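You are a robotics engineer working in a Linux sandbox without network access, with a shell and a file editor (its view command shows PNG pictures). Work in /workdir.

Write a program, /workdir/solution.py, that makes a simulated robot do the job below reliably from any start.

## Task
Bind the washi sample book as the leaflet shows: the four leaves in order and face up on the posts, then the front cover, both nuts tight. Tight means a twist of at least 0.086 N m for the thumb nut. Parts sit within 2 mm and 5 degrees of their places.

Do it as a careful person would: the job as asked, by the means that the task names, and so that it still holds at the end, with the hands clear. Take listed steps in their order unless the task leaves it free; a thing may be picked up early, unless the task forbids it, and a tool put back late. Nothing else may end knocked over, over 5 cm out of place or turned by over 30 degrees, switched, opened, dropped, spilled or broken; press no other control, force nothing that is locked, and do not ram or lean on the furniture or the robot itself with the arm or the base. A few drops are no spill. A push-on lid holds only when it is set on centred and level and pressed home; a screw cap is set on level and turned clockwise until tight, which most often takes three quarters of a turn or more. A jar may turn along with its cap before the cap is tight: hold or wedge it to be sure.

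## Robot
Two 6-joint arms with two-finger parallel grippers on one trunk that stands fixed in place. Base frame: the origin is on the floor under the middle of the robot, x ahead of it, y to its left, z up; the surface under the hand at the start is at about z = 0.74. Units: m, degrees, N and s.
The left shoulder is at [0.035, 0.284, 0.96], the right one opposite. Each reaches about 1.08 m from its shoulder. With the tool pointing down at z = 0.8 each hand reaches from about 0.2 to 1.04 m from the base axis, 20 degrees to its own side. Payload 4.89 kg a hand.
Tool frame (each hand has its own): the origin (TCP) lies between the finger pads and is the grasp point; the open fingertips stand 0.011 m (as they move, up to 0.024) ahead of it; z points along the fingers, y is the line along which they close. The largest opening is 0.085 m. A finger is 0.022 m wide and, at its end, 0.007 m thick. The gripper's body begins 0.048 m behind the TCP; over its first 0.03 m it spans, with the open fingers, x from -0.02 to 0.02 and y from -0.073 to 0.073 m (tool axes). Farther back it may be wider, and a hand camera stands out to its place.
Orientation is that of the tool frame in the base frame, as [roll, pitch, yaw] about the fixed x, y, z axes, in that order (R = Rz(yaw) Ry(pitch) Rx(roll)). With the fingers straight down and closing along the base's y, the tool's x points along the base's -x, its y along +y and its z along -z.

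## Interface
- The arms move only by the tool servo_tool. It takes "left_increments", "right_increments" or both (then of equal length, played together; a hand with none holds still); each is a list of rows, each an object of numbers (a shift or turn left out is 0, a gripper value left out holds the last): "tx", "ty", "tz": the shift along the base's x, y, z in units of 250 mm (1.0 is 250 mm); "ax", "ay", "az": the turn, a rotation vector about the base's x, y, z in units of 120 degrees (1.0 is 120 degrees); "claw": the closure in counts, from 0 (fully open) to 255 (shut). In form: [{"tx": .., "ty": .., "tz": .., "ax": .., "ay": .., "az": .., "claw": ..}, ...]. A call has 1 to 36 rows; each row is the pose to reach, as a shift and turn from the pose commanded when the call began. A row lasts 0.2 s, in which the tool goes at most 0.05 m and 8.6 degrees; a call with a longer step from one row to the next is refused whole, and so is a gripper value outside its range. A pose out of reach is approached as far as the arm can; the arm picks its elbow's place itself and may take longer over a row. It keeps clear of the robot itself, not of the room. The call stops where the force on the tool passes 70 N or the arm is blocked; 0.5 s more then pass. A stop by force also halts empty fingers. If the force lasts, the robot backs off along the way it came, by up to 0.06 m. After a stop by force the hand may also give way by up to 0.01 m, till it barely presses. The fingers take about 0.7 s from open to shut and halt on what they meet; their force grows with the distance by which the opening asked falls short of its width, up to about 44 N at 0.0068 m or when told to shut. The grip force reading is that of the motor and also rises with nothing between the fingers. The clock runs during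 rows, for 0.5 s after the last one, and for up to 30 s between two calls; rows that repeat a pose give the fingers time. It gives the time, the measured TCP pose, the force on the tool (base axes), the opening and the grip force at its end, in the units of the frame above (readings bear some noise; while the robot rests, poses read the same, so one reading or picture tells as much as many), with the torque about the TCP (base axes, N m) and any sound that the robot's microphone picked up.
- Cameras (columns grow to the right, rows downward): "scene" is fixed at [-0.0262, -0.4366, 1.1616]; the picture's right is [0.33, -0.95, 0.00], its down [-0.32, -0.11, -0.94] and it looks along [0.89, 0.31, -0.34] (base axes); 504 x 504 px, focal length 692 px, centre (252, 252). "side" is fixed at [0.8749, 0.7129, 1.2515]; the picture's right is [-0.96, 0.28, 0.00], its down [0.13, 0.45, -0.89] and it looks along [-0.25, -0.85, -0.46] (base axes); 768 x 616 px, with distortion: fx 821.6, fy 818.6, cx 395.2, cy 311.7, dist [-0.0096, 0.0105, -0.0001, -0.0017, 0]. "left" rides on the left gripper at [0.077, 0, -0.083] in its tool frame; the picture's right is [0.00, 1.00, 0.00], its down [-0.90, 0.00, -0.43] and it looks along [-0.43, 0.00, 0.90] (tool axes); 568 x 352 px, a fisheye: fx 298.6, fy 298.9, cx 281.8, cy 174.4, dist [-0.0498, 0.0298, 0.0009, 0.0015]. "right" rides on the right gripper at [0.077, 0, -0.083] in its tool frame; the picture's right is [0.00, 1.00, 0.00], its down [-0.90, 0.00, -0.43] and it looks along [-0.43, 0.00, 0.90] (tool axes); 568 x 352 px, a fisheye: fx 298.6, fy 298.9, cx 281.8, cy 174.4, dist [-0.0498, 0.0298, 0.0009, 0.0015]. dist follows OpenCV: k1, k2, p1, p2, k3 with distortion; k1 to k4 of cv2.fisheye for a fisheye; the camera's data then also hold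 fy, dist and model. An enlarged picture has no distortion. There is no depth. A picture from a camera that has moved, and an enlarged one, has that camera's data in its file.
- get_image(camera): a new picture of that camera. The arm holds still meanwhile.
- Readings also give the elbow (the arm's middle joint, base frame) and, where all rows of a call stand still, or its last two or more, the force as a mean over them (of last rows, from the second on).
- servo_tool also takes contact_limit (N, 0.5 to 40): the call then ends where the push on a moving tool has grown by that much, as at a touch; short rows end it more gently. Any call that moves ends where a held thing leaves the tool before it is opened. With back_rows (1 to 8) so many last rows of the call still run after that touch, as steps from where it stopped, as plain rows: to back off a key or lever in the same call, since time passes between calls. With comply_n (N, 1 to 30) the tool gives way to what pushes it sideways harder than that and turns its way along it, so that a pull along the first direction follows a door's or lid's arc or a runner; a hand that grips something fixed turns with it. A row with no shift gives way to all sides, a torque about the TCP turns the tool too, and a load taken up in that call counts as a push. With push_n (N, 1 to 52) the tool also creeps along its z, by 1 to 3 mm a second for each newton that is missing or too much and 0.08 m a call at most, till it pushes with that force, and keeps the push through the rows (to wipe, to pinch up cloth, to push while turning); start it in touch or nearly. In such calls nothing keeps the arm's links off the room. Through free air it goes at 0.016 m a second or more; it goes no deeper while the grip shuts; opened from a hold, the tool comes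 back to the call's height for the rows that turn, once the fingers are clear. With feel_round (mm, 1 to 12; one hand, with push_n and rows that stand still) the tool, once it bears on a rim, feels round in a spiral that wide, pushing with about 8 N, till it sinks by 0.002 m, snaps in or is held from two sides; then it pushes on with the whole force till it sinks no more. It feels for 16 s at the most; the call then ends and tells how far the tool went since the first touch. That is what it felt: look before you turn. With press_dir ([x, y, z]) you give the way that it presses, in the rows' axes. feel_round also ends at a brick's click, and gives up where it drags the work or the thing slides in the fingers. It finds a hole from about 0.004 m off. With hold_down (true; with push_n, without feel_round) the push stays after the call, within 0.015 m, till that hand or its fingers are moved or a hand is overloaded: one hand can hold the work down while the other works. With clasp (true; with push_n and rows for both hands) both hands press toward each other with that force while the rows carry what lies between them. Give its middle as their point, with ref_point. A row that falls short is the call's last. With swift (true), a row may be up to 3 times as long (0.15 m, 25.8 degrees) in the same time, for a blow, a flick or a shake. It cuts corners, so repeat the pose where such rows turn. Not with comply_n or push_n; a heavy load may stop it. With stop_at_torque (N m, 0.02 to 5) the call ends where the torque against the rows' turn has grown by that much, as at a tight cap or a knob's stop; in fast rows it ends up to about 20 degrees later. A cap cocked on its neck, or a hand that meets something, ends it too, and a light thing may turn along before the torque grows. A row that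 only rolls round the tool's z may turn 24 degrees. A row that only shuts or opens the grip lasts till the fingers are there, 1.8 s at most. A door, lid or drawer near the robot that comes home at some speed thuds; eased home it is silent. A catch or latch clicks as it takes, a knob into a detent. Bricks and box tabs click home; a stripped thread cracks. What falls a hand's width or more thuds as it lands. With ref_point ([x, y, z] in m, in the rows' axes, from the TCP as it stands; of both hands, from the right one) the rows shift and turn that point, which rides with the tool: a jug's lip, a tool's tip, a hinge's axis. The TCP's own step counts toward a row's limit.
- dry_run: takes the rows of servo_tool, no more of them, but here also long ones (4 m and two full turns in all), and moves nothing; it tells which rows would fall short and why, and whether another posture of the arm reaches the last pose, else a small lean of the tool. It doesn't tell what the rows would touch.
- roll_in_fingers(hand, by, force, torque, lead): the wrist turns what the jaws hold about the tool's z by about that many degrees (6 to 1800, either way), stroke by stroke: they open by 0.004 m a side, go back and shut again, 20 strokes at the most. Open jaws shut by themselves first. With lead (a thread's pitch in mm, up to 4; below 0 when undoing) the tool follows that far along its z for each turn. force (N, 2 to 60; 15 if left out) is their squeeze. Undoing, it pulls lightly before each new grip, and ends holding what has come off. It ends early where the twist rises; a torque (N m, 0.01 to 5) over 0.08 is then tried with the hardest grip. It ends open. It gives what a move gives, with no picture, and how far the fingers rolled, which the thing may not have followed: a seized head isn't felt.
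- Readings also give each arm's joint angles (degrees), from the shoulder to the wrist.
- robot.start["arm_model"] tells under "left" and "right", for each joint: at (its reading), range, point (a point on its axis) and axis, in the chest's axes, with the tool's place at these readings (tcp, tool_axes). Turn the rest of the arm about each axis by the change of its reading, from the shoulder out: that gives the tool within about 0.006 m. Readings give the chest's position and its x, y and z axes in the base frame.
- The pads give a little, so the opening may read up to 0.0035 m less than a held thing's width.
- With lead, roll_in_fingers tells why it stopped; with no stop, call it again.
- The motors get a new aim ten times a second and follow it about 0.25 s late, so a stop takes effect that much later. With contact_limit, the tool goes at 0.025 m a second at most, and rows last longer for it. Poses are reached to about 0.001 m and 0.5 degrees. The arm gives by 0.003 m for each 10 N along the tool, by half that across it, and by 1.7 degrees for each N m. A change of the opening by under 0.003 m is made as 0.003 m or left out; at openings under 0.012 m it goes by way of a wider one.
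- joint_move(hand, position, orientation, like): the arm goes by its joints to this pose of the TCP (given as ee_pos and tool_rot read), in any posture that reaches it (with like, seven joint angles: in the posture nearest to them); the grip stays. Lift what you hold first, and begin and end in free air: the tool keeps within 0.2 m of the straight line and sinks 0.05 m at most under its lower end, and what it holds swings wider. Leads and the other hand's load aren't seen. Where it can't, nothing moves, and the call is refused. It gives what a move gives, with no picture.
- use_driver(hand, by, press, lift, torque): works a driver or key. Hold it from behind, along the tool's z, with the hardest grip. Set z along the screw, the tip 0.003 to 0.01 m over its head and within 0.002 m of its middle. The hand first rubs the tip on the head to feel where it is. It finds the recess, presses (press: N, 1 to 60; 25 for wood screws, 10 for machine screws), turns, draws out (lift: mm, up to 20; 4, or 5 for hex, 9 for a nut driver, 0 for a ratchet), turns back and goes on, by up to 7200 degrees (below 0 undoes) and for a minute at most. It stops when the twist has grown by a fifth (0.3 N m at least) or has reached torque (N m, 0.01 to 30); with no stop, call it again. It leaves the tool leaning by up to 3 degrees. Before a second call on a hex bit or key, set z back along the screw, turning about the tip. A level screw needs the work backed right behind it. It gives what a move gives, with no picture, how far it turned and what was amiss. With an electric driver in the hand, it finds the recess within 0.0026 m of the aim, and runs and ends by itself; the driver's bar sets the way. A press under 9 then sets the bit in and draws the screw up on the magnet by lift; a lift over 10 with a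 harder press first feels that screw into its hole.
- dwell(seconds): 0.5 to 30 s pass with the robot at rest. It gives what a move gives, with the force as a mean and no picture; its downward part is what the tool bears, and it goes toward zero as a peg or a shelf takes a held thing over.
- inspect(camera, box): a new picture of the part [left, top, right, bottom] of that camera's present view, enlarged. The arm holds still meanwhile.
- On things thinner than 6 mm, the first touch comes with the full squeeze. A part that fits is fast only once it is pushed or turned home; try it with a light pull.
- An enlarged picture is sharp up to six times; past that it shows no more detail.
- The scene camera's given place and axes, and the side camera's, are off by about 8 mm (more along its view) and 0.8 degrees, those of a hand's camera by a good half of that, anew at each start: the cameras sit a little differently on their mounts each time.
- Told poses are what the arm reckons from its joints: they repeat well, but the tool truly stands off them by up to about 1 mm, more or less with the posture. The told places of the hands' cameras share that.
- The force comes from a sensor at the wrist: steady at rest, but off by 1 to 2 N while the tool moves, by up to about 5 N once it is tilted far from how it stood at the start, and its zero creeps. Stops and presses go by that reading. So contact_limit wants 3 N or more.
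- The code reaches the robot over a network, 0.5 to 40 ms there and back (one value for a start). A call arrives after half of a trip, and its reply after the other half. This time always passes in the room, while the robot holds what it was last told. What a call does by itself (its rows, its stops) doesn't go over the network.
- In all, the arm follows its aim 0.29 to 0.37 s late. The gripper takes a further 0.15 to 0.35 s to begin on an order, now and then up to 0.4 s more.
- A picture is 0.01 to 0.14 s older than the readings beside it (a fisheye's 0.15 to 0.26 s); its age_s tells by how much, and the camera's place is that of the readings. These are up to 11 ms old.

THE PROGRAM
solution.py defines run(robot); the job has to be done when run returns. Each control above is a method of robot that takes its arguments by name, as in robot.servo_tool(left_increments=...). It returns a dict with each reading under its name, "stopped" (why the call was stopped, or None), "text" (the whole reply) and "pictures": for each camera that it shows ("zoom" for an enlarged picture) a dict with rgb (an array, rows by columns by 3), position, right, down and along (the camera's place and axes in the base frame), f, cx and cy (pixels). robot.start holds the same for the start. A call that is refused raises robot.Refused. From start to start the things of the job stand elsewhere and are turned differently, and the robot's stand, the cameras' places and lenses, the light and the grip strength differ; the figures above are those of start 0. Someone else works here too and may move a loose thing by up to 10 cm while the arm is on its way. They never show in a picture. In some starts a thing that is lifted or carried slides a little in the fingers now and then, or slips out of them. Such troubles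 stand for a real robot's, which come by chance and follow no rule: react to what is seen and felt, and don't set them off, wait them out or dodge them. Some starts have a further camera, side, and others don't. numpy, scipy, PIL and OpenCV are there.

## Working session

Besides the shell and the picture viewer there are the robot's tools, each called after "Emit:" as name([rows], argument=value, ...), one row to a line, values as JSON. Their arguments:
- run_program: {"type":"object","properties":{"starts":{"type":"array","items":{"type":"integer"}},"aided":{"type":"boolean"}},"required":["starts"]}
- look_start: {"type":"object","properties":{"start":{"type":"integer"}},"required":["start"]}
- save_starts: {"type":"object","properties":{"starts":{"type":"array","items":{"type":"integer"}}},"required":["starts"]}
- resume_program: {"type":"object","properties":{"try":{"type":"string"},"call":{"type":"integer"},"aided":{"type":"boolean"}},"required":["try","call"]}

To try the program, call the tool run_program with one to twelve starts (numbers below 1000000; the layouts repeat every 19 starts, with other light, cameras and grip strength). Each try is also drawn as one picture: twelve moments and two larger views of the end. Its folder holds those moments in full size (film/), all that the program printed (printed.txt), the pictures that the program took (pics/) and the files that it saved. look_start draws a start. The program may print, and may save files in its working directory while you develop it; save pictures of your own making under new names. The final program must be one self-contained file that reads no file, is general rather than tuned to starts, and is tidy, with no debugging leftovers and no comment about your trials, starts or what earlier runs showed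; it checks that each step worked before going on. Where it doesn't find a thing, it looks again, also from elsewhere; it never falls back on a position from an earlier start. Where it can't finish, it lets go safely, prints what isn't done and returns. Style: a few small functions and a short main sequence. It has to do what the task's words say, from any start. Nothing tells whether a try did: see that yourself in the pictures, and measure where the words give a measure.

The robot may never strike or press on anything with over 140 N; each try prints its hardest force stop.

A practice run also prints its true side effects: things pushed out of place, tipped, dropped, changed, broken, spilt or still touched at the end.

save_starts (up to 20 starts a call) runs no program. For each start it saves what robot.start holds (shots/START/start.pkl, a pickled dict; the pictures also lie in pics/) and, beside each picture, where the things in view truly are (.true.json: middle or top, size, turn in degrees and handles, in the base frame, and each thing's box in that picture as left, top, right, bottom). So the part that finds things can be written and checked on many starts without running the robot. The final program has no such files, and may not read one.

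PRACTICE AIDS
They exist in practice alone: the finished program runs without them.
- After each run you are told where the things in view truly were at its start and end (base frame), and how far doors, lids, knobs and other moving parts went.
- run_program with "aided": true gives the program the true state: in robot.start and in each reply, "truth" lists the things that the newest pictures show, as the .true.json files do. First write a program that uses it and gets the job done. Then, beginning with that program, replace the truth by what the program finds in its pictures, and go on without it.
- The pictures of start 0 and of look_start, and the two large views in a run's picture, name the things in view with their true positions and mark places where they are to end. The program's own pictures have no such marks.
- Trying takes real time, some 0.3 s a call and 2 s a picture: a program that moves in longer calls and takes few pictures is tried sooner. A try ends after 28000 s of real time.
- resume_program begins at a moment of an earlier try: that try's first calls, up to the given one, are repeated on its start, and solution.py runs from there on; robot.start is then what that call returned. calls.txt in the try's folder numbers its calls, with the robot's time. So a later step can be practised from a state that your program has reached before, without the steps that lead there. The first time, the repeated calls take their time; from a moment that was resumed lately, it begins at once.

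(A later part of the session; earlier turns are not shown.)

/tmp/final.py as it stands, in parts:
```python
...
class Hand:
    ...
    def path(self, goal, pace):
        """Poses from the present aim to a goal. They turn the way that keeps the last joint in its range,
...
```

Emit:
run_program(starts=[121,122,123,124,125,126,127,128,129,130,131,132])

```text
start 121: the program ran to its end; ended at 689 s after 353 calls; force stops 0; side effects: none; picture: runs/059_start121/film.png
truly, at the start (base frame, m): back cover middle [0.711, 0.125, 0.758], turned 145.0 degrees; blue sample leaf middle [0.849, 0.232, 0.763], turned -133.0 degrees; green sample leaf middle [0.605, -0.132, 0.763], turned -138.0 degrees; yellow sample leaf middle [0.913, 0.169, 0.763], turned -137.0 degrees; pink sample leaf middle [0.786, 0.296, 0.763], turned -132.0 degrees; front cover middle [0.544, -0.071, 0.763], turned -133.0 degrees; thumb nut middle [0.513, 0.025, 0.753], turned -135.0 degrees; thumb nut middle [0.45, -0.028, 0.753], turned 45.0 degrees; short leaf rest middle [0.576, -0.103, 0.755], turned -135.0 degrees; black work mat middle [0.672, 0.106, 0.744], turned -135.0 degrees; sample book leaflet middle [0.829, -0.174, 0.873], turned -139.0 degrees; long leaf rest middle [0.852, 0.23, 0.755], turned -135.0 degrees
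truly, at the end (base frame, m): back cover middle [0.713, 0.12, 0.758], turned 151.0 degrees; blue sample leaf middle [0.713, 0.12, 0.752], turned 151.0 degrees; green sample leaf middle [0.712, 0.12, 0.754], turned 151.0 degrees; yellow sample leaf middle [0.713, 0.12, 0.756], turned 151.0 degrees; pink sample leaf middle [0.713, 0.12, 0.758], turned 151.0 degrees; front cover middle [0.711, 0.117, 0.76], turned 150.0 degrees; thumb nut middle [0.742, 0.081, 0.767], turned -45.0 degrees; thumb nut middle [0.664, 0.125, 0.767], turned 141.0 degrees; short leaf rest middle [0.577, -0.103, 0.755], turned -135.0 degrees
The book is bound and both nuts are tight.

start 122: the program ran to its end; ended at 741 s after 381 calls; force stops 0; side effects: none; picture: runs/059_start122/film.png
truly, at the start (base frame, m): back cover middle [0.672, 0.024, 0.758], turned -134.0 degrees; blue sample leaf middle [0.836, 0.165, 0.763], turned -132.0 degrees; green sample leaf middle [0.598, -0.203, 0.763], turned -137.0 degrees; yellow sample leaf middle [0.9, 0.102, 0.763], turned -136.0 degrees; pink sample leaf middle [0.771, 0.227, 0.763], turned -131.0 degrees; front cover middle [0.536, -0.144, 0.763], turned -132.0 degrees; thumb nut middle [0.484, -0.041, 0.753], turned 134.0 degrees; thumb nut middle [0.461, -0.076, 0.753], turned 98.0 degrees; short leaf rest middle [0.569, -0.175, 0.755], turned -134.0 degrees; long leaf rest middle [0.839, 0.162, 0.755], turned -134.0 degrees; black work mat middle [0.66, 0.035, 0.744], turned -134.0 degrees; sample book leaflet middle [0.894, -0.165, 0.873], turned -133.0 degrees
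truly, at the end (base frame, m): back cover middle [0.681, 0.03, 0.758], turned -135.0 degrees; blue sample leaf middle [0.681, 0.03, 0.752], turned -135.0 degrees; green sample leaf middle [0.682, 0.029, 0.754], turned -135.0 degrees; yellow sample leaf middle [0.682, 0.03, 0.756], turned -135.0 degrees; pink sample leaf middle [0.682, 0.03, 0.758], turned -135.0 degrees; front cover middle [0.684, 0.027, 0.76], turned -135.0 degrees; thumb nut middle [0.727, 0.048, 0.767], turned 123.0 degrees; thumb nut middle [0.664, -0.016, 0.767], turned -156.0 degrees; short leaf rest middle [0.569, -0.175, 0.755], turned -134.0 degrees
The book is bound and both nuts are tight.

start 123: the program ran to its end; ended at 772 s after 388 calls; force stops 0; side effects: none; picture: runs/059_start123/film.png
truly, at the start (base frame, m): back cover middle [0.639, -0.011, 0.758], turned -134.0 degrees; blue sample leaf middle [0.803, 0.129, 0.763], turned -132.0 degrees; green sample leaf middle [0.565, -0.239, 0.763], turned -137.0 degrees; yellow sample leaf middle [0.868, 0.067, 0.763], turned -136.0 degrees; pink sample leaf middle [0.738, 0.192, 0.763], turned -131.0 degrees; front cover middle [0.503, -0.179, 0.763], turned -132.0 degrees; thumb nut middle [0.47, -0.084, 0.753], turned -134.0 degrees; thumb nut middle [0.425, -0.131, 0.753], turned -134.0 degrees; short leaf rest middle [0.536, -0.211, 0.755], turned -134.0 degrees; sample book leaflet middle [0.9, -0.188, 0.873], turned -129.0 degrees; black work mat middle [0.628, 0.0, 0.744], turned -134.0 degrees; long leaf rest middle [0.806, 0.127, 0.755], turned -134.0 degrees
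truly, at the end (base frame, m): back cover middle [0.644, -0.007, 0.758], turned -132.0 degrees; blue sample leaf middle [0.645, -0.007, 0.752], turned -132.0 degrees; green sample leaf middle [0.645, -0.008, 0.754], turned -132.0 degrees; yellow sample leaf middle [0.645, -0.007, 0.756], turned -132.0 degrees; pink sample leaf middle [0.645, -0.007, 0.758], turned -132.0 degrees; front cover middle [0.648, -0.009, 0.76], turned -132.0 degrees; thumb nut middle [0.689, 0.013, 0.767], turned 154.0 degrees; thumb nut middle [0.629, -0.054, 0.767], turned 156.0 degrees; short leaf rest middle [0.536, -0.21, 0.755], turned -134.0 degrees
The book is bound and both nuts are tight.

start 124: the program ran to its end; ended at 818 s after 384 calls; force stops 0; side effects: none; picture: runs/059_start124/film.png
truly, at the start (base frame, m): back cover middle [0.678, 0.005, 0.758], turned 7.0 degrees; blue sample leaf middle [0.819, 0.149, 0.763], turned -133.0 degrees; green sample leaf middle [0.578, -0.217, 0.763], turned -138.0 degrees; yellow sample leaf middle [0.884, 0.086, 0.763], turned -137.0 degrees; pink sample leaf middle [0.755, 0.212, 0.763], turned -132.0 degrees; front cover middle [0.517, -0.157, 0.763], turned -133.0 degrees; thumb nut middle [0.484, -0.061, 0.753], turned -135.0 degrees; thumb nut middle [0.439, -0.108, 0.753], turned -135.0 degrees; sample book leaflet middle [0.761, -0.279, 0.873], turned -136.0 degrees; short leaf rest middle [0.549, -0.188, 0.755], turned -135.0 degrees; black work mat middle [0.643, 0.021, 0.744], turned -135.0 degrees; long leaf rest middle [0.822, 0.146, 0.755], turned -135.0 degrees
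truly, at the end (base frame, m): back cover middle [0.689, 0.009, 0.758], turned 3.0 degrees; blue sample leaf middle [0.69, 0.009, 0.752], turned 3.0 degrees; green sample leaf middle [0.689, 0.009, 0.754], turned 3.0 degrees; yellow sample leaf middle [0.69, 0.009, 0.756], turned 3.0 degrees; pink sample leaf middle [0.689, 0.009, 0.758], turned 3.0 degrees; front cover middle [0.689, 0.012, 0.76], turned 3.0 degrees; thumb nut middle [0.643, 0.026, 0.767], turned 104.0 degrees; thumb nut middle [0.733, 0.031, 0.767], turned 174.0 degrees; short leaf rest middle [0.549, -0.188, 0.755], turned -135.0 degrees; sample book leaflet middle [0.761, -0.279, 0.873], turned -136.0 degrees
The book is bound and both nuts are tight.

start 125: the program ran to its end; ended at 742 s after 367 calls; force stops 0; side effects: none; picture: runs/059_start125/film.png
truly, at the start (base frame, m): back cover middle [0.649, -0.058, 0.758], turned 138.0 degrees; blue sample leaf middle [0.786, 0.037, 0.763], turned -134.0 degrees; green sample leaf middle [0.537, -0.324, 0.763], turned -139.0 degrees; yellow sample leaf middle [0.849, -0.028, 0.763], turned -138.0 degrees; pink sample leaf middle [0.723, 0.101, 0.763], turned -133.0 degrees; front cover middle [0.477, -0.263, 0.763], turned -134.0 degrees; thumb nut middle [0.447, -0.167, 0.753], turned -136.0 degrees; thumb nut middle [0.422, -0.202, 0.753], turned 35.0 degrees; short leaf rest middle [0.509, -0.295, 0.755], turned -136.0 degrees; long leaf rest middle [0.789, 0.034, 0.755], turned -136.0 degrees; black work mat middle [0.607, -0.088, 0.744], turned -136.0 degrees
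truly, at the end (base frame, m): back cover middle [0.656, -0.054, 0.758], turned 140.0 degrees; blue sample leaf middle [0.656, -0.054, 0.752], turned 140.0 degrees; green sample leaf middle [0.656, -0.054, 0.754], turned 140.0 degrees; yellow sample leaf middle [0.656, -0.054, 0.756], turned 140.0 degrees; pink sample leaf middle [0.656, -0.053, 0.758], turned 140.0 degrees; front cover middle [0.653, -0.056, 0.76], turned 140.0 degrees; thumb nut middle [0.678, -0.098, 0.767], turned -99.0 degrees; thumb nut middle [0.608, -0.04, 0.767], turned 63.0 degrees; short leaf rest middle [0.509, -0.295, 0.755], turned -136.0 degrees
The book is bound and both nuts are tight.

start 126: the program ran to its end; ended at 752 s after 377 calls; force stops 0; side effects: none; picture: runs/059_start126/film.png
truly, at the start (base frame, m): back cover middle [0.718, -0.082, 0.758], turned -135.0 degrees; blue sample leaf middle [0.885, 0.056, 0.763], turned -133.0 degrees; green sample leaf middle [0.641, -0.308, 0.763], turned -138.0 degrees; yellow sample leaf middle [0.948, -0.008, 0.763], turned -137.0 degrees; pink sample leaf middle [0.821, 0.119, 0.763], turned -132.0 degrees; front cover middle [0.58, -0.248, 0.763], turned -133.0 degrees; thumb nut middle [0.561, -0.139, 0.753], turned 68.0 degrees; thumb nut middle [0.537, -0.187, 0.753], turned 17.0 degrees; short leaf rest middle [0.612, -0.279, 0.755], turned -135.0 degrees; sample book leaflet middle [0.892, -0.319, 0.873], turned -131.0 degrees; black work mat middle [0.707, -0.071, 0.744], turned -135.0 degrees; long leaf rest middle [0.887, 0.053, 0.755], turned -135.0 degrees
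truly, at the end (base frame, m): back cover middle [0.723, -0.082, 0.758], turned -135.0 degrees; blue sample leaf middle [0.723, -0.083, 0.752], turned -135.0 degrees; green sample leaf middle [0.723, -0.082, 0.754], turned -135.0 degrees; yellow sample leaf middle [0.724, -0.082, 0.756], turned -135.0 degrees; pink sample leaf middle [0.724, -0.082, 0.758], turned -136.0 degrees; front cover middle [0.726, -0.085, 0.76], turned -135.0 degrees; thumb nut middle [0.769, -0.065, 0.767], turned 5.0 degrees; thumb nut middle [0.705, -0.128, 0.767], turned -73.0 degrees; short leaf rest middle [0.612, -0.279, 0.755], turned -135.0 degrees
The book is bound and both nuts are tight.

start 127: the program ran to its end; ended at 842 s after 435 calls; force stops 0; side effects: none; picture: runs/059_start127/film.png
truly, at the start (base frame, m): back cover middle [0.64, -0.053, 0.758], turned 165.0 degrees; blue sample leaf middle [0.813, 0.068, 0.763], turned -132.0 degrees; green sample leaf middle [0.574, -0.299, 0.763], turned -137.0 degrees; yellow sample leaf middle [0.878, 0.006, 0.763], turned -136.0 degrees; pink sample leaf middle [0.748, 0.131, 0.763], turned -131.0 degrees; front cover middle [0.512, -0.239, 0.763], turned -132.0 degrees; thumb nut middle [0.479, -0.12, 0.753], turned 4.0 degrees; thumb nut middle [0.434, -0.191, 0.753], turned -134.0 degrees; short leaf rest middle [0.545, -0.271, 0.755], turned -134.0 degrees; long leaf rest middle [0.816, 0.066, 0.755], turned -134.0 degrees; black work mat middle [0.637, -0.061, 0.744], turned -134.0 degrees; sample book leaflet middle [0.83, -0.315, 0.873], turned -140.0 degrees
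truly, at the end (base frame, m): back cover middle [0.646, -0.046, 0.758], turned 177.0 degrees; blue sample leaf middle [0.646, -0.046, 0.752], turned 177.0 degrees; green sample leaf middle [0.646, -0.046, 0.754], turned 177.0 degrees; yellow sample leaf middle [0.646, -0.046, 0.756], turned 177.0 degrees; pink sample leaf middle [0.646, -0.046, 0.758], turned 177.0 degrees; front cover middle [0.646, -0.05, 0.76], turned 177.0 degrees; thumb nut middle [0.69, -0.069, 0.767], turned 70.0 degrees; thumb nut middle [0.6, -0.064, 0.767], turned -61.0 degrees; short leaf rest middle [0.541, -0.273, 0.755], turned -131.0 degrees
The book is bound and both nuts are tight.

start 128: the program ran to its end; ended at 815 s after 404 calls; force stops 0; side effects: none; picture: runs/059_start128/film.png
truly, at the start (base frame, m): back cover middle [0.723, 0.067, 0.758], turned -8.0 degrees; blue sample leaf middle [0.885, 0.197, 0.763], turned -133.0 degrees; green sample leaf middle [0.641, -0.167, 0.763], turned -138.0 degrees; yellow sample leaf middle [0.948, 0.134, 0.763], turned -137.0 degrees; pink sample leaf middle [0.821, 0.261, 0.763], turned -132.0 degrees; front cover middle [0.58, -0.106, 0.763], turned -133.0 degrees; thumb nut middle [0.564, -0.008, 0.753], turned 49.0 degrees; thumb nut middle [0.522, -0.035, 0.753], turned -150.0 degrees; short leaf rest middle [0.612, -0.138, 0.755], turned -135.0 degrees; black work mat middle [0.707, 0.071, 0.744], turned -135.0 degrees; long leaf rest middle [0.887, 0.194, 0.755], turned -135.0 degrees
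truly, at the end (base frame, m): back cover middle [0.729, 0.066, 0.758], turned -6.0 degrees; blue sample leaf middle [0.729, 0.066, 0.752], turned -6.0 degrees; green sample leaf middle [0.729, 0.066, 0.754], turned -6.0 degrees; yellow sample leaf middle [0.729, 0.066, 0.756], turned -6.0 degrees; pink sample leaf middle [0.729, 0.065, 0.758], turned -6.0 degrees; front cover middle [0.73, 0.069, 0.76], turned -6.0 degrees; thumb nut middle [0.687, 0.09, 0.767], turned 158.0 degrees; thumb nut middle [0.776, 0.081, 0.767], turned -29.0 degrees; short leaf rest middle [0.612, -0.138, 0.755], turned -135.0 degrees
The book is bound and both nuts are tight.

start 129: the program ran to its end; ended at 718 s after 353 calls; force stops 0; side effects: none; picture: runs/059_start129/film.png
truly, at the start (base frame, m): back cover middle [0.655, 0.007, 0.758], turned -135.0 degrees; blue sample leaf middle [0.82, 0.145, 0.763], turned -133.0 degrees; green sample leaf middle [0.578, -0.219, 0.763], turned -138.0 degrees; yellow sample leaf middle [0.884, 0.082, 0.763], turned -137.0 degrees; pink sample leaf middle [0.756, 0.209, 0.763], turned -132.0 degrees; front cover middle [0.517, -0.159, 0.763], turned -133.0 degrees; thumb nut middle [0.484, -0.064, 0.753], turned -135.0 degrees; thumb nut middle [0.46, -0.111, 0.753], turned -136.0 degrees; short leaf rest middle [0.549, -0.191, 0.755], turned -135.0 degrees; long leaf rest middle [0.823, 0.143, 0.755], turned -135.0 degrees; black work mat middle [0.643, 0.018, 0.744], turned -135.0 degrees
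truly, at the end (base frame, m): back cover middle [0.665, 0.012, 0.758], turned -140.0 degrees; blue sample leaf middle [0.665, 0.012, 0.752], turned -140.0 degrees; green sample leaf middle [0.666, 0.012, 0.754], turned -140.0 degrees; yellow sample leaf middle [0.666, 0.012, 0.756], turned -140.0 degrees; pink sample leaf middle [0.665, 0.013, 0.758], turned -140.0 degrees; front cover middle [0.668, 0.009, 0.76], turned -141.0 degrees; thumb nut middle [0.644, -0.032, 0.767], turned 150.0 degrees; thumb nut middle [0.713, 0.026, 0.767], turned -146.0 degrees; short leaf rest middle [0.549, -0.19, 0.755], turned -135.0 degrees
The book is bound and both nuts are tight.

start 130: the program ran to its end; ended at 805 s after 385 calls; force stops 0; side effects: none; picture: runs/059_start130/film.png
truly, at the start (base frame, m): back cover middle [0.665, -0.064, 0.758], turned 58.0 degrees; blue sample leaf middle [0.814, 0.056, 0.763], turned -133.0 degrees; green sample leaf middle [0.57, -0.308, 0.763], turned -138.0 degrees; yellow sample leaf middle [0.878, -0.008, 0.763], turned -137.0 degrees; pink sample leaf middle [0.75, 0.119, 0.763], turned -132.0 degrees; front cover middle [0.509, -0.247, 0.763], turned -133.0 degrees; thumb nut middle [0.477, -0.152, 0.753], turned -135.0 degrees; thumb nut middle [0.442, -0.166, 0.753], turned -90.0 degrees; short leaf rest middle [0.541, -0.279, 0.755], turned -135.0 degrees; long leaf rest middle [0.817, 0.053, 0.755], turned -135.0 degrees; black work mat middle [0.636, -0.071, 0.744], turned -135.0 degrees; sample book leaflet middle [0.912, -0.257, 0.873], turned -144.0 degrees
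truly, at the end (base frame, m): back cover middle [0.676, -0.054, 0.758], turned 56.0 degrees; blue sample leaf middle [0.675, -0.052, 0.752], turned 56.0 degrees; green sample leaf middle [0.676, -0.053, 0.754], turned 56.0 degrees; yellow sample leaf middle [0.675, -0.054, 0.756], turned 56.0 degrees; pink sample leaf middle [0.675, -0.054, 0.758], turned 56.0 degrees; front cover middle [0.673, -0.051, 0.76], turned 57.0 degrees; thumb nut middle [0.684, -0.005, 0.767], turned 157.0 degrees; thumb nut middle [0.634, -0.08, 0.767], turned -140.0 degrees; short leaf rest middle [0.542, -0.279, 0.755], turned -135.0 degrees
The book is bound and both nuts are tight.

start 131: the program ran to its end; ended at 692 s after 361 calls; force stops 0; side effects: none; picture: runs/059_start131/film.png
truly, at the start (base frame, m): back cover middle [0.709, 0.031, 0.758], turned -125.0 degrees; blue sample leaf middle [0.849, 0.162, 0.763], turned -133.0 degrees; green sample leaf middle [0.605, -0.202, 0.763], turned -138.0 degrees; yellow sample leaf middle [0.913, 0.098, 0.763], turned -137.0 degrees; pink sample leaf middle [0.785, 0.225, 0.763], turned -132.0 degrees; front cover middle [0.544, -0.142, 0.763], turned -133.0 degrees; thumb nut middle [0.513, -0.046, 0.753], turned -135.0 degrees; thumb nut middle [0.484, -0.094, 0.753], turned -73.0 degrees; short leaf rest middle [0.576, -0.173, 0.755], turned -135.0 degrees; sample book leaflet middle [0.898, -0.157, 0.873], turned -133.0 degrees; black work mat middle [0.672, 0.035, 0.744], turned -135.0 degrees; long leaf rest middle [0.852, 0.159, 0.755], turned -135.0 degrees
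truly, at the end (base frame, m): back cover middle [0.713, 0.031, 0.758], turned -126.0 degrees; blue sample leaf middle [0.713, 0.03, 0.752], turned -126.0 degrees; green sample leaf middle [0.713, 0.03, 0.754], turned -126.0 degrees; yellow sample leaf middle [0.713, 0.031, 0.756], turned -126.0 degrees; pink sample leaf middle [0.713, 0.03, 0.758], turned -126.0 degrees; front cover middle [0.715, 0.028, 0.76], turned -125.0 degrees; thumb nut middle [0.755, 0.056, 0.767], turned -142.0 degrees; thumb nut middle [0.703, -0.017, 0.767], turned 42.0 degrees; short leaf rest middle [0.577, -0.173, 0.755], turned -135.0 degrees
The book is bound and both nuts are tight.

start 132: the program ran to its end; ended at 820 s after 393 calls; force stops 0; side effects: none; picture: runs/059_start132/film.png
truly, at the start (base frame, m): back cover middle [0.686, -0.029, 0.758], turned 16.0 degrees; blue sample leaf middle [0.849, 0.091, 0.763], turned -133.0 degrees; green sample leaf middle [0.605, -0.273, 0.763], turned -138.0 degrees; yellow sample leaf middle [0.913, 0.027, 0.763], turned -137.0 degrees; pink sample leaf middle [0.785, 0.155, 0.763], turned -132.0 degrees; front cover middle [0.544, -0.212, 0.763], turned -133.0 degrees; thumb nut middle [0.513, -0.117, 0.753], turned -135.0 degrees; thumb nut middle [0.473, -0.131, 0.753], turned -115.0 degrees; black work mat middle [0.672, -0.035, 0.744], turned -135.0 degrees; long leaf rest middle [0.852, 0.088, 0.755], turned -135.0 degrees; short leaf rest middle [0.576, -0.244, 0.755], turned -135.0 degrees; sample book leaflet middle [0.903, -0.261, 0.873], turned -126.0 degrees
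truly, at the end (base frame, m): back cover middle [0.691, -0.022, 0.758], turned 12.0 degrees; blue sample leaf middle [0.691, -0.021, 0.752], turned 12.0 degrees; green sample leaf middle [0.691, -0.021, 0.754], turned 11.0 degrees; yellow sample leaf middle [0.69, -0.021, 0.756], turned 11.0 degrees; pink sample leaf middle [0.691, -0.022, 0.758], turned 11.0 degrees; front cover middle [0.689, -0.018, 0.76], turned 11.0 degrees; thumb nut middle [0.643, -0.011, 0.767], turned 129.0 degrees; thumb nut middle [0.731, 0.007, 0.767], turned 144.0 degrees; short leaf rest middle [0.577, -0.244, 0.755], turned -135.0 degrees
The book is bound and both nuts are tight.
```

```bash
cd /workdir && md5sum solution.py && ls runs/059_start130 && head -c 1500 runs/059_start130/calls.txt && echo && tail -n 32 runs/059_start130/calls.txt | cut -c1-260; cat fl.py; cat ss.sh
```

```text
560a3cfe2e677ab2c508f3da71485dee  solution.py
calls.txt
film
film.png
pics
printed.txt
solution.py
1 2.2 s servo_tool
2 5.1 s servo_tool
3 5.1 s get_image
4 10.2 s servo_tool
5 10.2 s inspect
6 12.9 s servo_tool
7 12.9 s inspect
8 17.2 s servo_tool
9 17.2 s inspect
10 20.1 s servo_tool
11 23.9 s servo_tool
12 24.8 s servo_tool
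13 28.5 s servo_tool
14 28.6 s inspect
15 31.1 s servo_tool
16 31.2 s inspect
17 35.0 s servo_tool
18 38.9 s servo_tool
19 42.6 s servo_tool
20 42.6 s inspect
21 45.1 s servo_tool
22 45.2 s inspect
23 49.4 s servo_tool
24 49.5 s inspect
25 52.2 s servo_tool
26 56.0 s servo_tool
27 57.0 s servo_tool
28 60.6 s servo_tool
29 60.7 s inspect
30 63.3 s servo_tool
31 63.3 s inspect
32 69.2 s servo_tool
33 69.3 s get_image
34 73.5 s servo_tool
35 78.7 s servo_tool
36 78.7 s inspect
37 80.5 s servo_tool
38 82.7 s servo_tool
39 84.7 s servo_tool
40 86.7 s servo_tool
41 90.6 s servo_tool
42 91.5 s servo_tool
43 92.4 s servo_tool
44 96.4 s servo_tool
45 100.3 s servo_tool
46 100.3 s inspect
47 102.2 s servo_tool
48 105.8 s servo_tool
49 109.5 s servo_tool
50 109.5 s get_image
51 114.2 s servo_tool
52 118.5 s servo_tool
53 118.6 s inspect
54 121.2 s servo_tool
55 123.5 s servo_tool
56 125.4 s servo_tool
57 127.3 s servo_tool
58 131.2 s servo_tool
59 131.2 s inspect
60 133.9 s servo_tool
61 135.2 s servo_tool
62 136.3 s servo_tool
63 137.4 s servo_tool
64 140.5 s servo_tool
65 142.4 s servo_tool
66 144.7 s servo_tool
67 144.7 s inspect
68 149.3 s servo_tool
69 149.3 s get_image
70 155.8 s servo_tool
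71 155.8 s inspect
72 157.6 s servo_tool
73 159.7 s servo_tool
74
354 761.1 s servo_tool
355 762.2 s servo_tool
356 764.3 s servo_tool
357 766.2 s servo_tool
358 767.1 s servo_tool
359 768.4 s servo_tool
360 769.5 s servo_tool
361 769.5 s inspect
362 770.7 s servo_tool
363 772.8 s servo_tool
364 773.9 s servo_tool
365 776.9 s servo_tool
366 778.8 s servo_tool
367 779.7 s servo_tool
368 780.6 s servo_tool
369 781.6 s servo_tool
370 781.7 s inspect
371 782.8 s servo_tool
372 784.7 s servo_tool
373 785.8 s servo_tool
374 787.2 s servo_tool
375 789.1 s servo_tool
376 790.0 s servo_tool
377 790.9 s servo_tool
378 792.0 s servo_tool
379 792.0 s inspect
380 792.9 s servo_tool
381 799.8 s servo_tool
382 799.9 s inspect
383 801.0 s servo_tool
384 801.9 s servo_tool
385 805.4 s servo_tool
import cv2,numpy as np,glob,sys
ims=[]
for d in sys.argv[1:]:
    fs=sorted(glob.glob(f'/workdir/runs/{d}/film/*.png'))
    a,b=cv2.imread(fs[0]),cv2.imread([f for f in fs if cv2.imread(f).shape==cv2.imread(fs[0]).shape][-1])
    i=cv2.resize(cv2.addWeighted(a,.5,b,.5,0),(480,480),interpolation=cv2.INTER_AREA)
    cv2.putText(i,d,(5,20),0,0.6,(0,255,255),2); ims.append(i)
while len(ims)%4: ims.append(ims[0]*0)
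cv2.imwrite('/workdir/v/m.png',np.vstack([np.hstack(ims[k:k+4]) for k in range(0,len(ims),4)]))
#!/bin/bash
for d in /workdir/runs/$1_*; do ./st.sh $(basename $d) | tr '\n' ' ' | sed -E 's/\| [a-z]+ [lr][0-9]+\/-?[0-9]+@-?[0-9]+/|/g; s/slide\([^)]*\)/sl/g; s/low([2-9]|1[0-9])\.[0-9]/ok/g; s/h\([^)]*\)//g; s/cal[lr]\([^)]*\)//g; s/ +/ /g; s/== [0-9]+_start//'; echo; done
```

View /workdir/runs/059_start130/film.png

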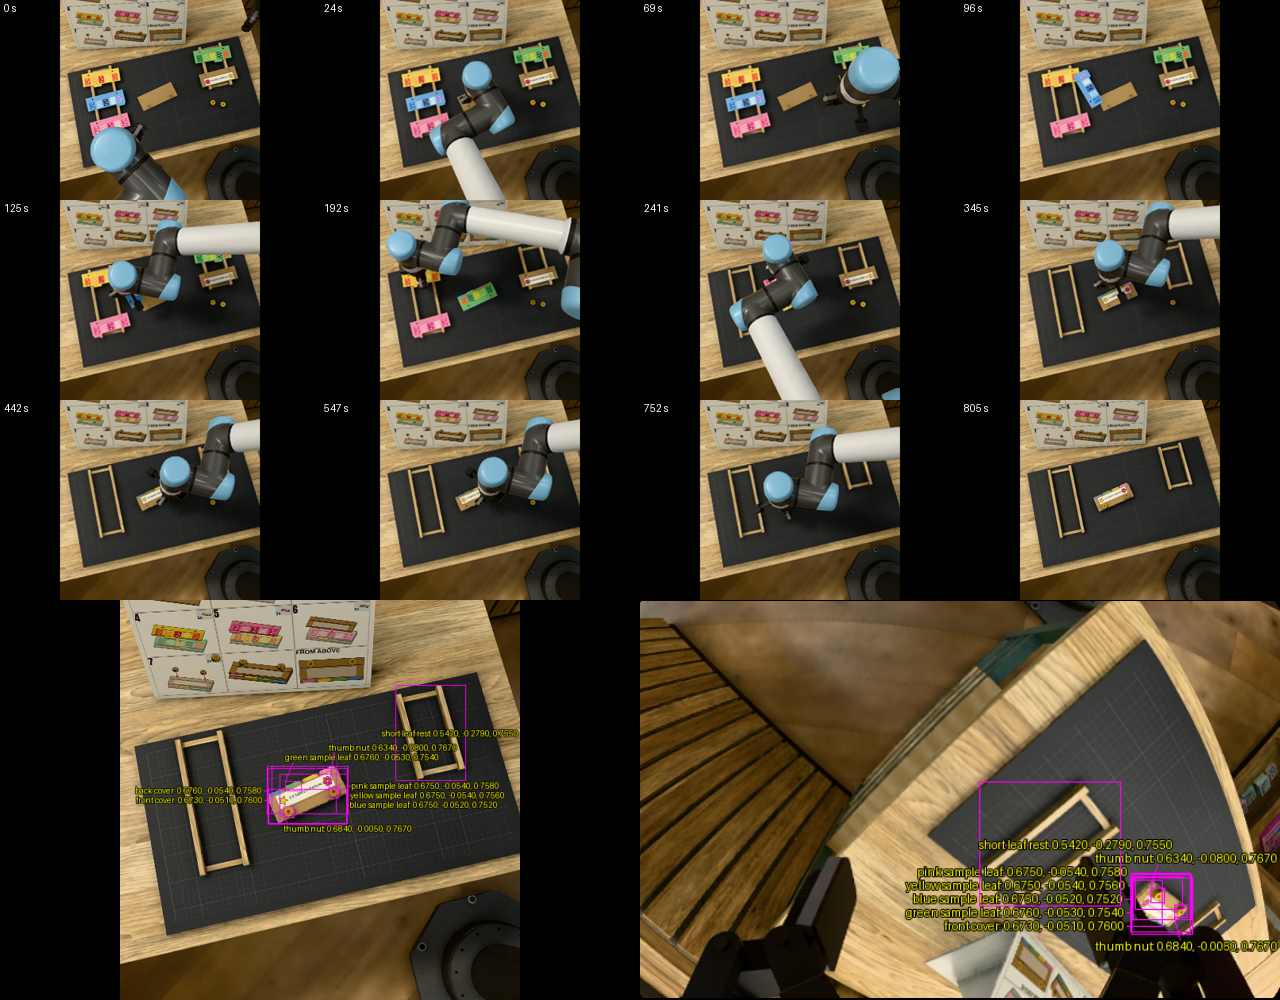

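```bash
cd /workdir && for d in runs/059_*; do echo "$(basename $d) calls $(wc -l < $d/calls.txt) wide: $(grep get_image $d/calls.txt | awk '{printf "%s@%ss ",$1,$2}')"; done; ls runs/059_start130/pics | head -20; ls runs/059_start130/pics | tail -6
python3 - <<'E'
import cv2,glob,numpy as np
ims=[]
for d in sorted(glob.glob('/workdir/runs/059_*')):
    f=sorted(glob.glob(d+'/pics/*.png'))[-1]
    i=cv2.imread(f); s=min(640/i.shape[1],340/i.shape[0]); i=cv2.resize(i,None,fx=s,fy=s,interpolation=cv2.INTER_AREA)
    c=np.zeros((340,640,3),np.uint8); c[:i.shape[0],:i.shape[1]]=i
    cv2.putText(c,d[-8:],(5,20),0,0.6,(0,255,255),2); ims.append(c)
cv2.imwrite('/workdir/v/m.png',np.vstack([np.hstack(ims[k:k+3]) for k in range(0,12,3)]))
E
```

```text
059_start121 calls 353 wide: 3@5.7s 33@69.1s 68@139.9s 74@152.8s 77@160.0s 236@471.6s 
059_start122 calls 381 wide: 3@5.6s 33@68.9s 52@109.0s 55@116.3s 58@123.7s 265@523.9s 
059_start123 calls 388 wide: 3@5.1s 33@67.9s 101@207.5s 104@214.6s 135@280.0s 264@531.3s 272@546.4s 
059_start124 calls 384 wide: 3@5.4s 33@69.3s 50@110.2s 106@240.2s 109@247.5s 112@255.7s 130@301.8s 263@566.9s 
059_start125 calls 367 wide: 3@5.2s 33@68.7s 50@105.7s 53@113.1s 233@463.2s 247@493.1s 250@500.7s 
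059_start126 calls 377 wide: 3@5.7s 33@70.5s 141@276.5s 258@515.7s 
059_start127 calls 435 wide: 3@4.8s 33@67.5s 99@197.6s 102@204.7s 105@211.9s 125@249.0s 142@290.4s 161@332.8s 317@620.0s 320@626.7s 
059_start128 calls 404 wide: 3@5.3s 33@68.2s 46@97.0s 60@127.1s 63@134.2s 80@171.8s 83@179.5s 125@268.6s 142@306.4s 286@592.7s 
059_start129 calls 353 wide: 3@5.2s 33@69.0s 234@473.7s 237@480.4s 
059_start130 calls 385 wide: 3@5.1s 33@69.3s 50@109.5s 69@149.3s 132@292.8s 264@563.5s 269@575.3s 
059_start131 calls 361 wide: 3@5.5s 33@68.1s 238@452.6s 243@463.7s 
059_start132 calls 393 wide: 3@5.2s 33@69.0s 50@105.0s 118@252.4s 135@289.5s 138@297.8s 141@305.8s 276@584.4s 
000_left.json
000_left.png
000_right.json
000_right.png
000_scene.json
000_scene.png
000_side.json
000_side.png
004_left.json
004_left.png
007_zoom.json
007_zoom.png
009_zoom.json
009_zoom.png
012_zoom.json
012_zoom.png
018_zoom.json
018_zoom.png
021_zoom.json
021_zoom.png
418_zoom.json
418_zoom.png
428_zoom.json
428_zoom.png
431_zoom.json
431_zoom.png
```

View /workdir/v/m.png

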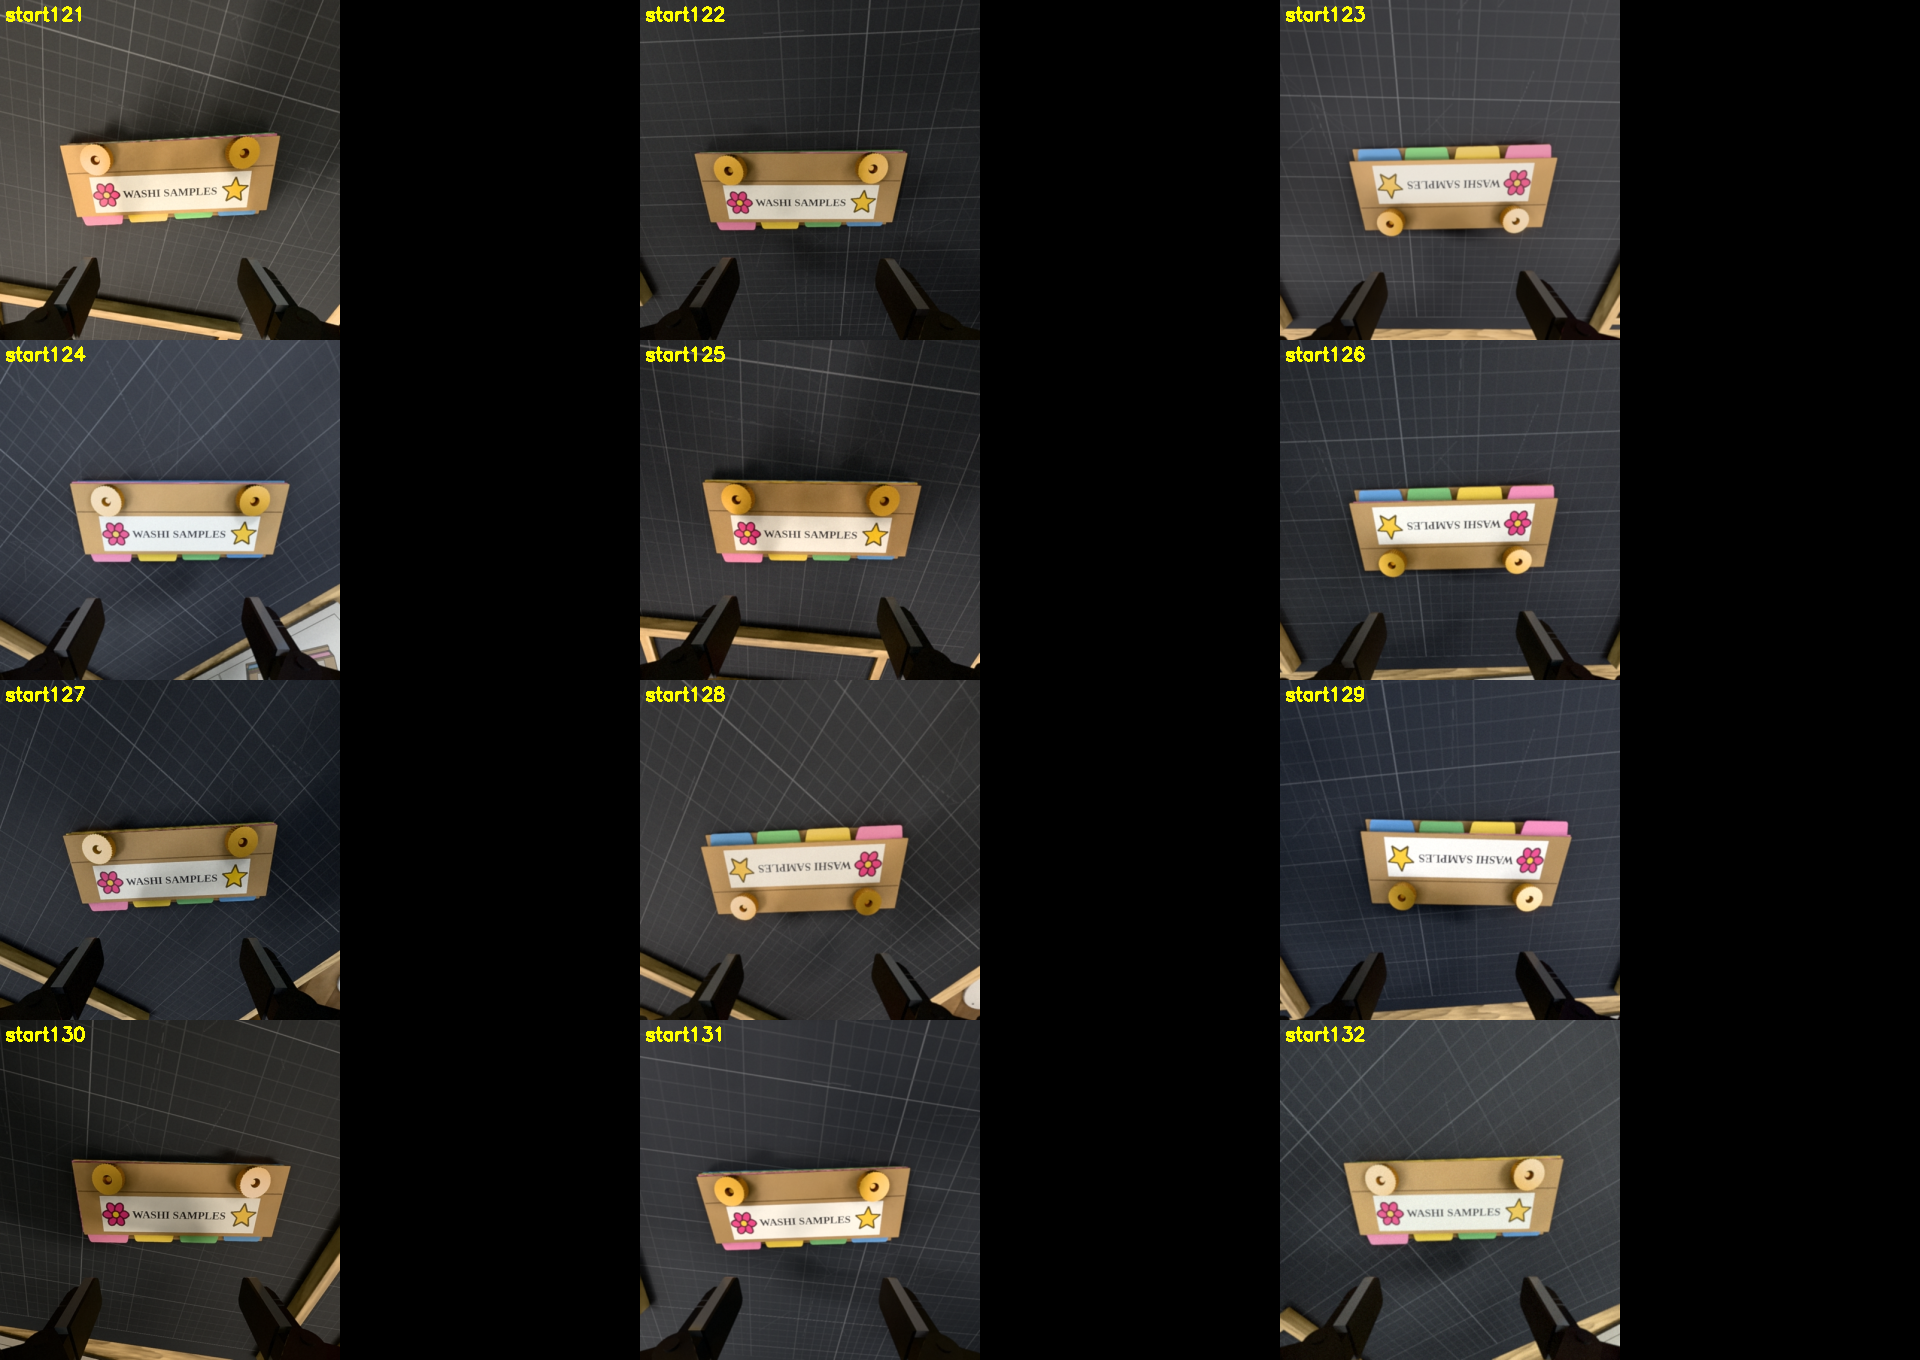

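```bash
cd /workdir && python3 - <<'E'
import cv2,glob,numpy as np,os
ims=[]
for d in sorted(glob.glob('/workdir/runs/059_*')):
    fs=[f for f in sorted(glob.glob(d+'/pics/*.png')) if not os.path.basename(f).startswith('000')]
    calls=[l.split() for l in open(d+'/calls.txt') if 'get_image' in l or 'inspect' in l]
    assert len(fs)==len(calls),(d,len(fs),len(calls))
    for k,(f,c) in enumerate(zip(fs,calls)):
        if k and c[3]=='inspect' and calls[k-1][3]=='get_image' and int(c[0])>40:
            i=cv2.imread(f); s=min(270/i.shape[1],250/i.shape[0]); i=cv2.resize(i,None,fx=s,fy=s,interpolation=cv2.INTER_AREA)
            t=np.zeros((252,274,3),np.uint8); t[:i.shape[0],:i.shape[1]]=i
            cv2.putText(t,f'{d[-3:]} c{c[0]}',(5,20),0,0.6,(0,255,255),2); ims.append(t)
while len(ims)%7: ims.append(ims[0]*0)
cv2.imwrite('/workdir/v/m.png',np.vstack([np.hstack(ims[k:k+7]) for k in range(0,len(ims),7)]))
print(len(ims))
E
```

```text
42
```

View /workdir/v/m.png

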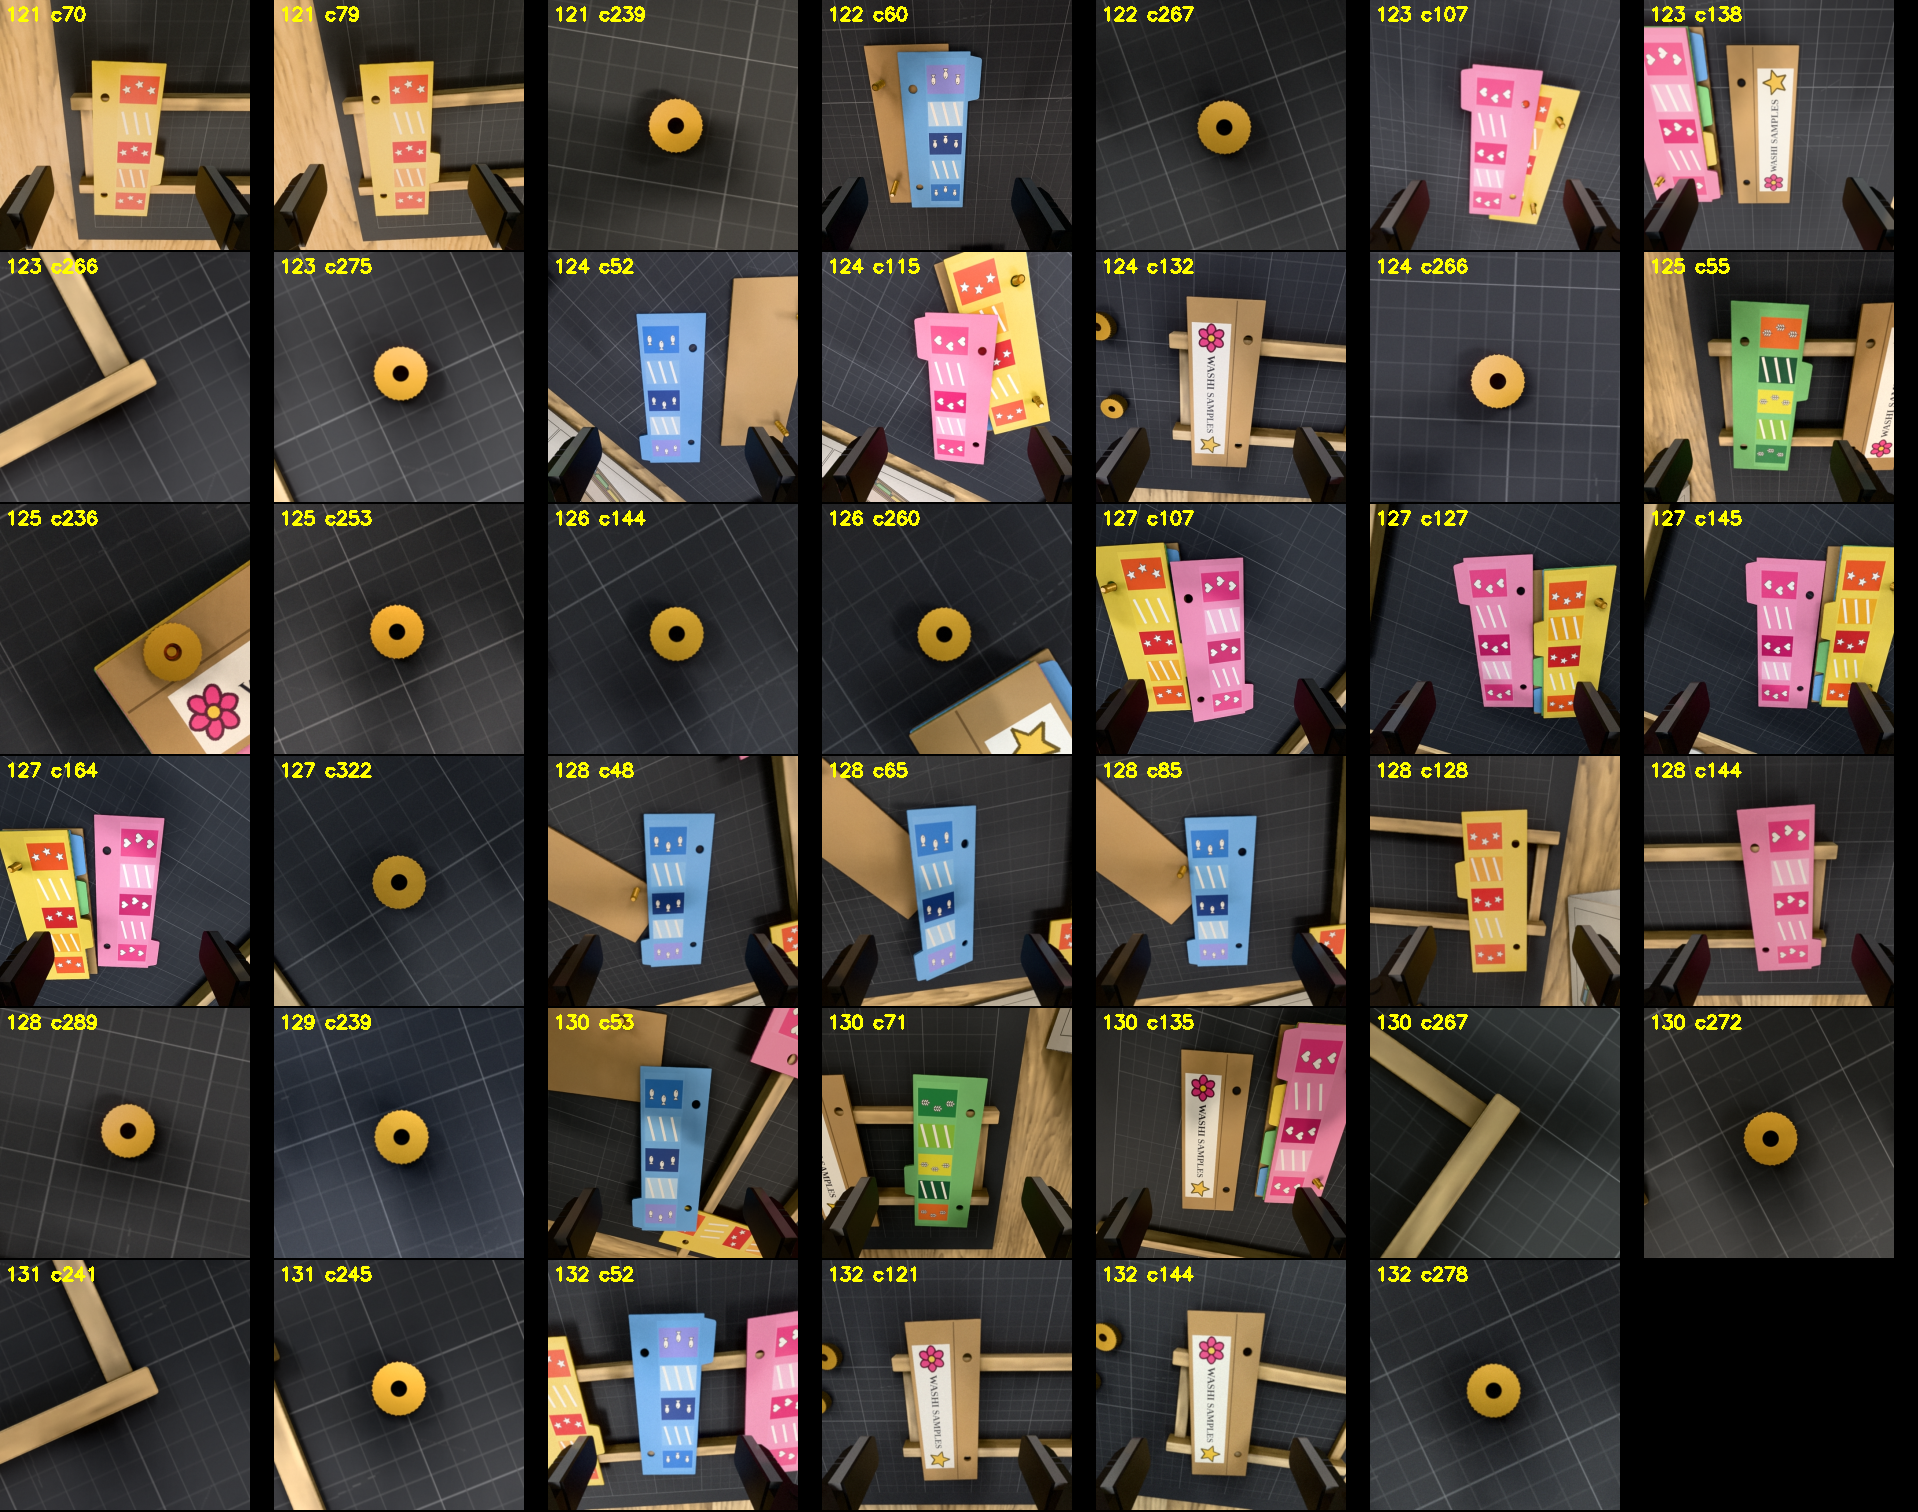

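```bash
cd /workdir && cat > seq.py <<'E'
import cv2,glob,numpy as np,os,sys
ims=[]
for spec in sys.argv[1:]:
    run,lo,hi=spec.split(':'); d='/workdir/runs/'+run
    fs=[f for f in sorted(glob.glob(d+'/pics/*.png')) if not os.path.basename(f).startswith('000')]
    calls=[l.split() for l in open(d+'/calls.txt') if 'get_image' in l or 'inspect' in l]
    for f,c in zip(fs,calls):
        if int(lo)<=int(c[0])<=int(hi):
            i=cv2.imread(f); s=min(316/i.shape[1],280/i.shape[0]); i=cv2.resize(i,None,fx=s,fy=s,interpolation=cv2.INTER_AREA)
            t=np.zeros((282,320,3),np.uint8); t[:i.shape[0],:i.shape[1]]=i
            cv2.putText(t,f'{d[-3:]} c{c[0]} p{os.path.basename(f)[:3]}',(5,20),0,0.6,(0,255,255),2); ims.append(t)
while len(ims)%6: ims.append(ims[0]*0)
cv2.imwrite('/workdir/v/m.png',np.vstack([np.hstack(ims[k:k+6]) for k in range(0,len(ims),6)]))
E
python3 seq.py 059_start126:118:155 059_start132:34:60 059_start132:119:152 059_start125:230:253
```

```text
(no output)
```

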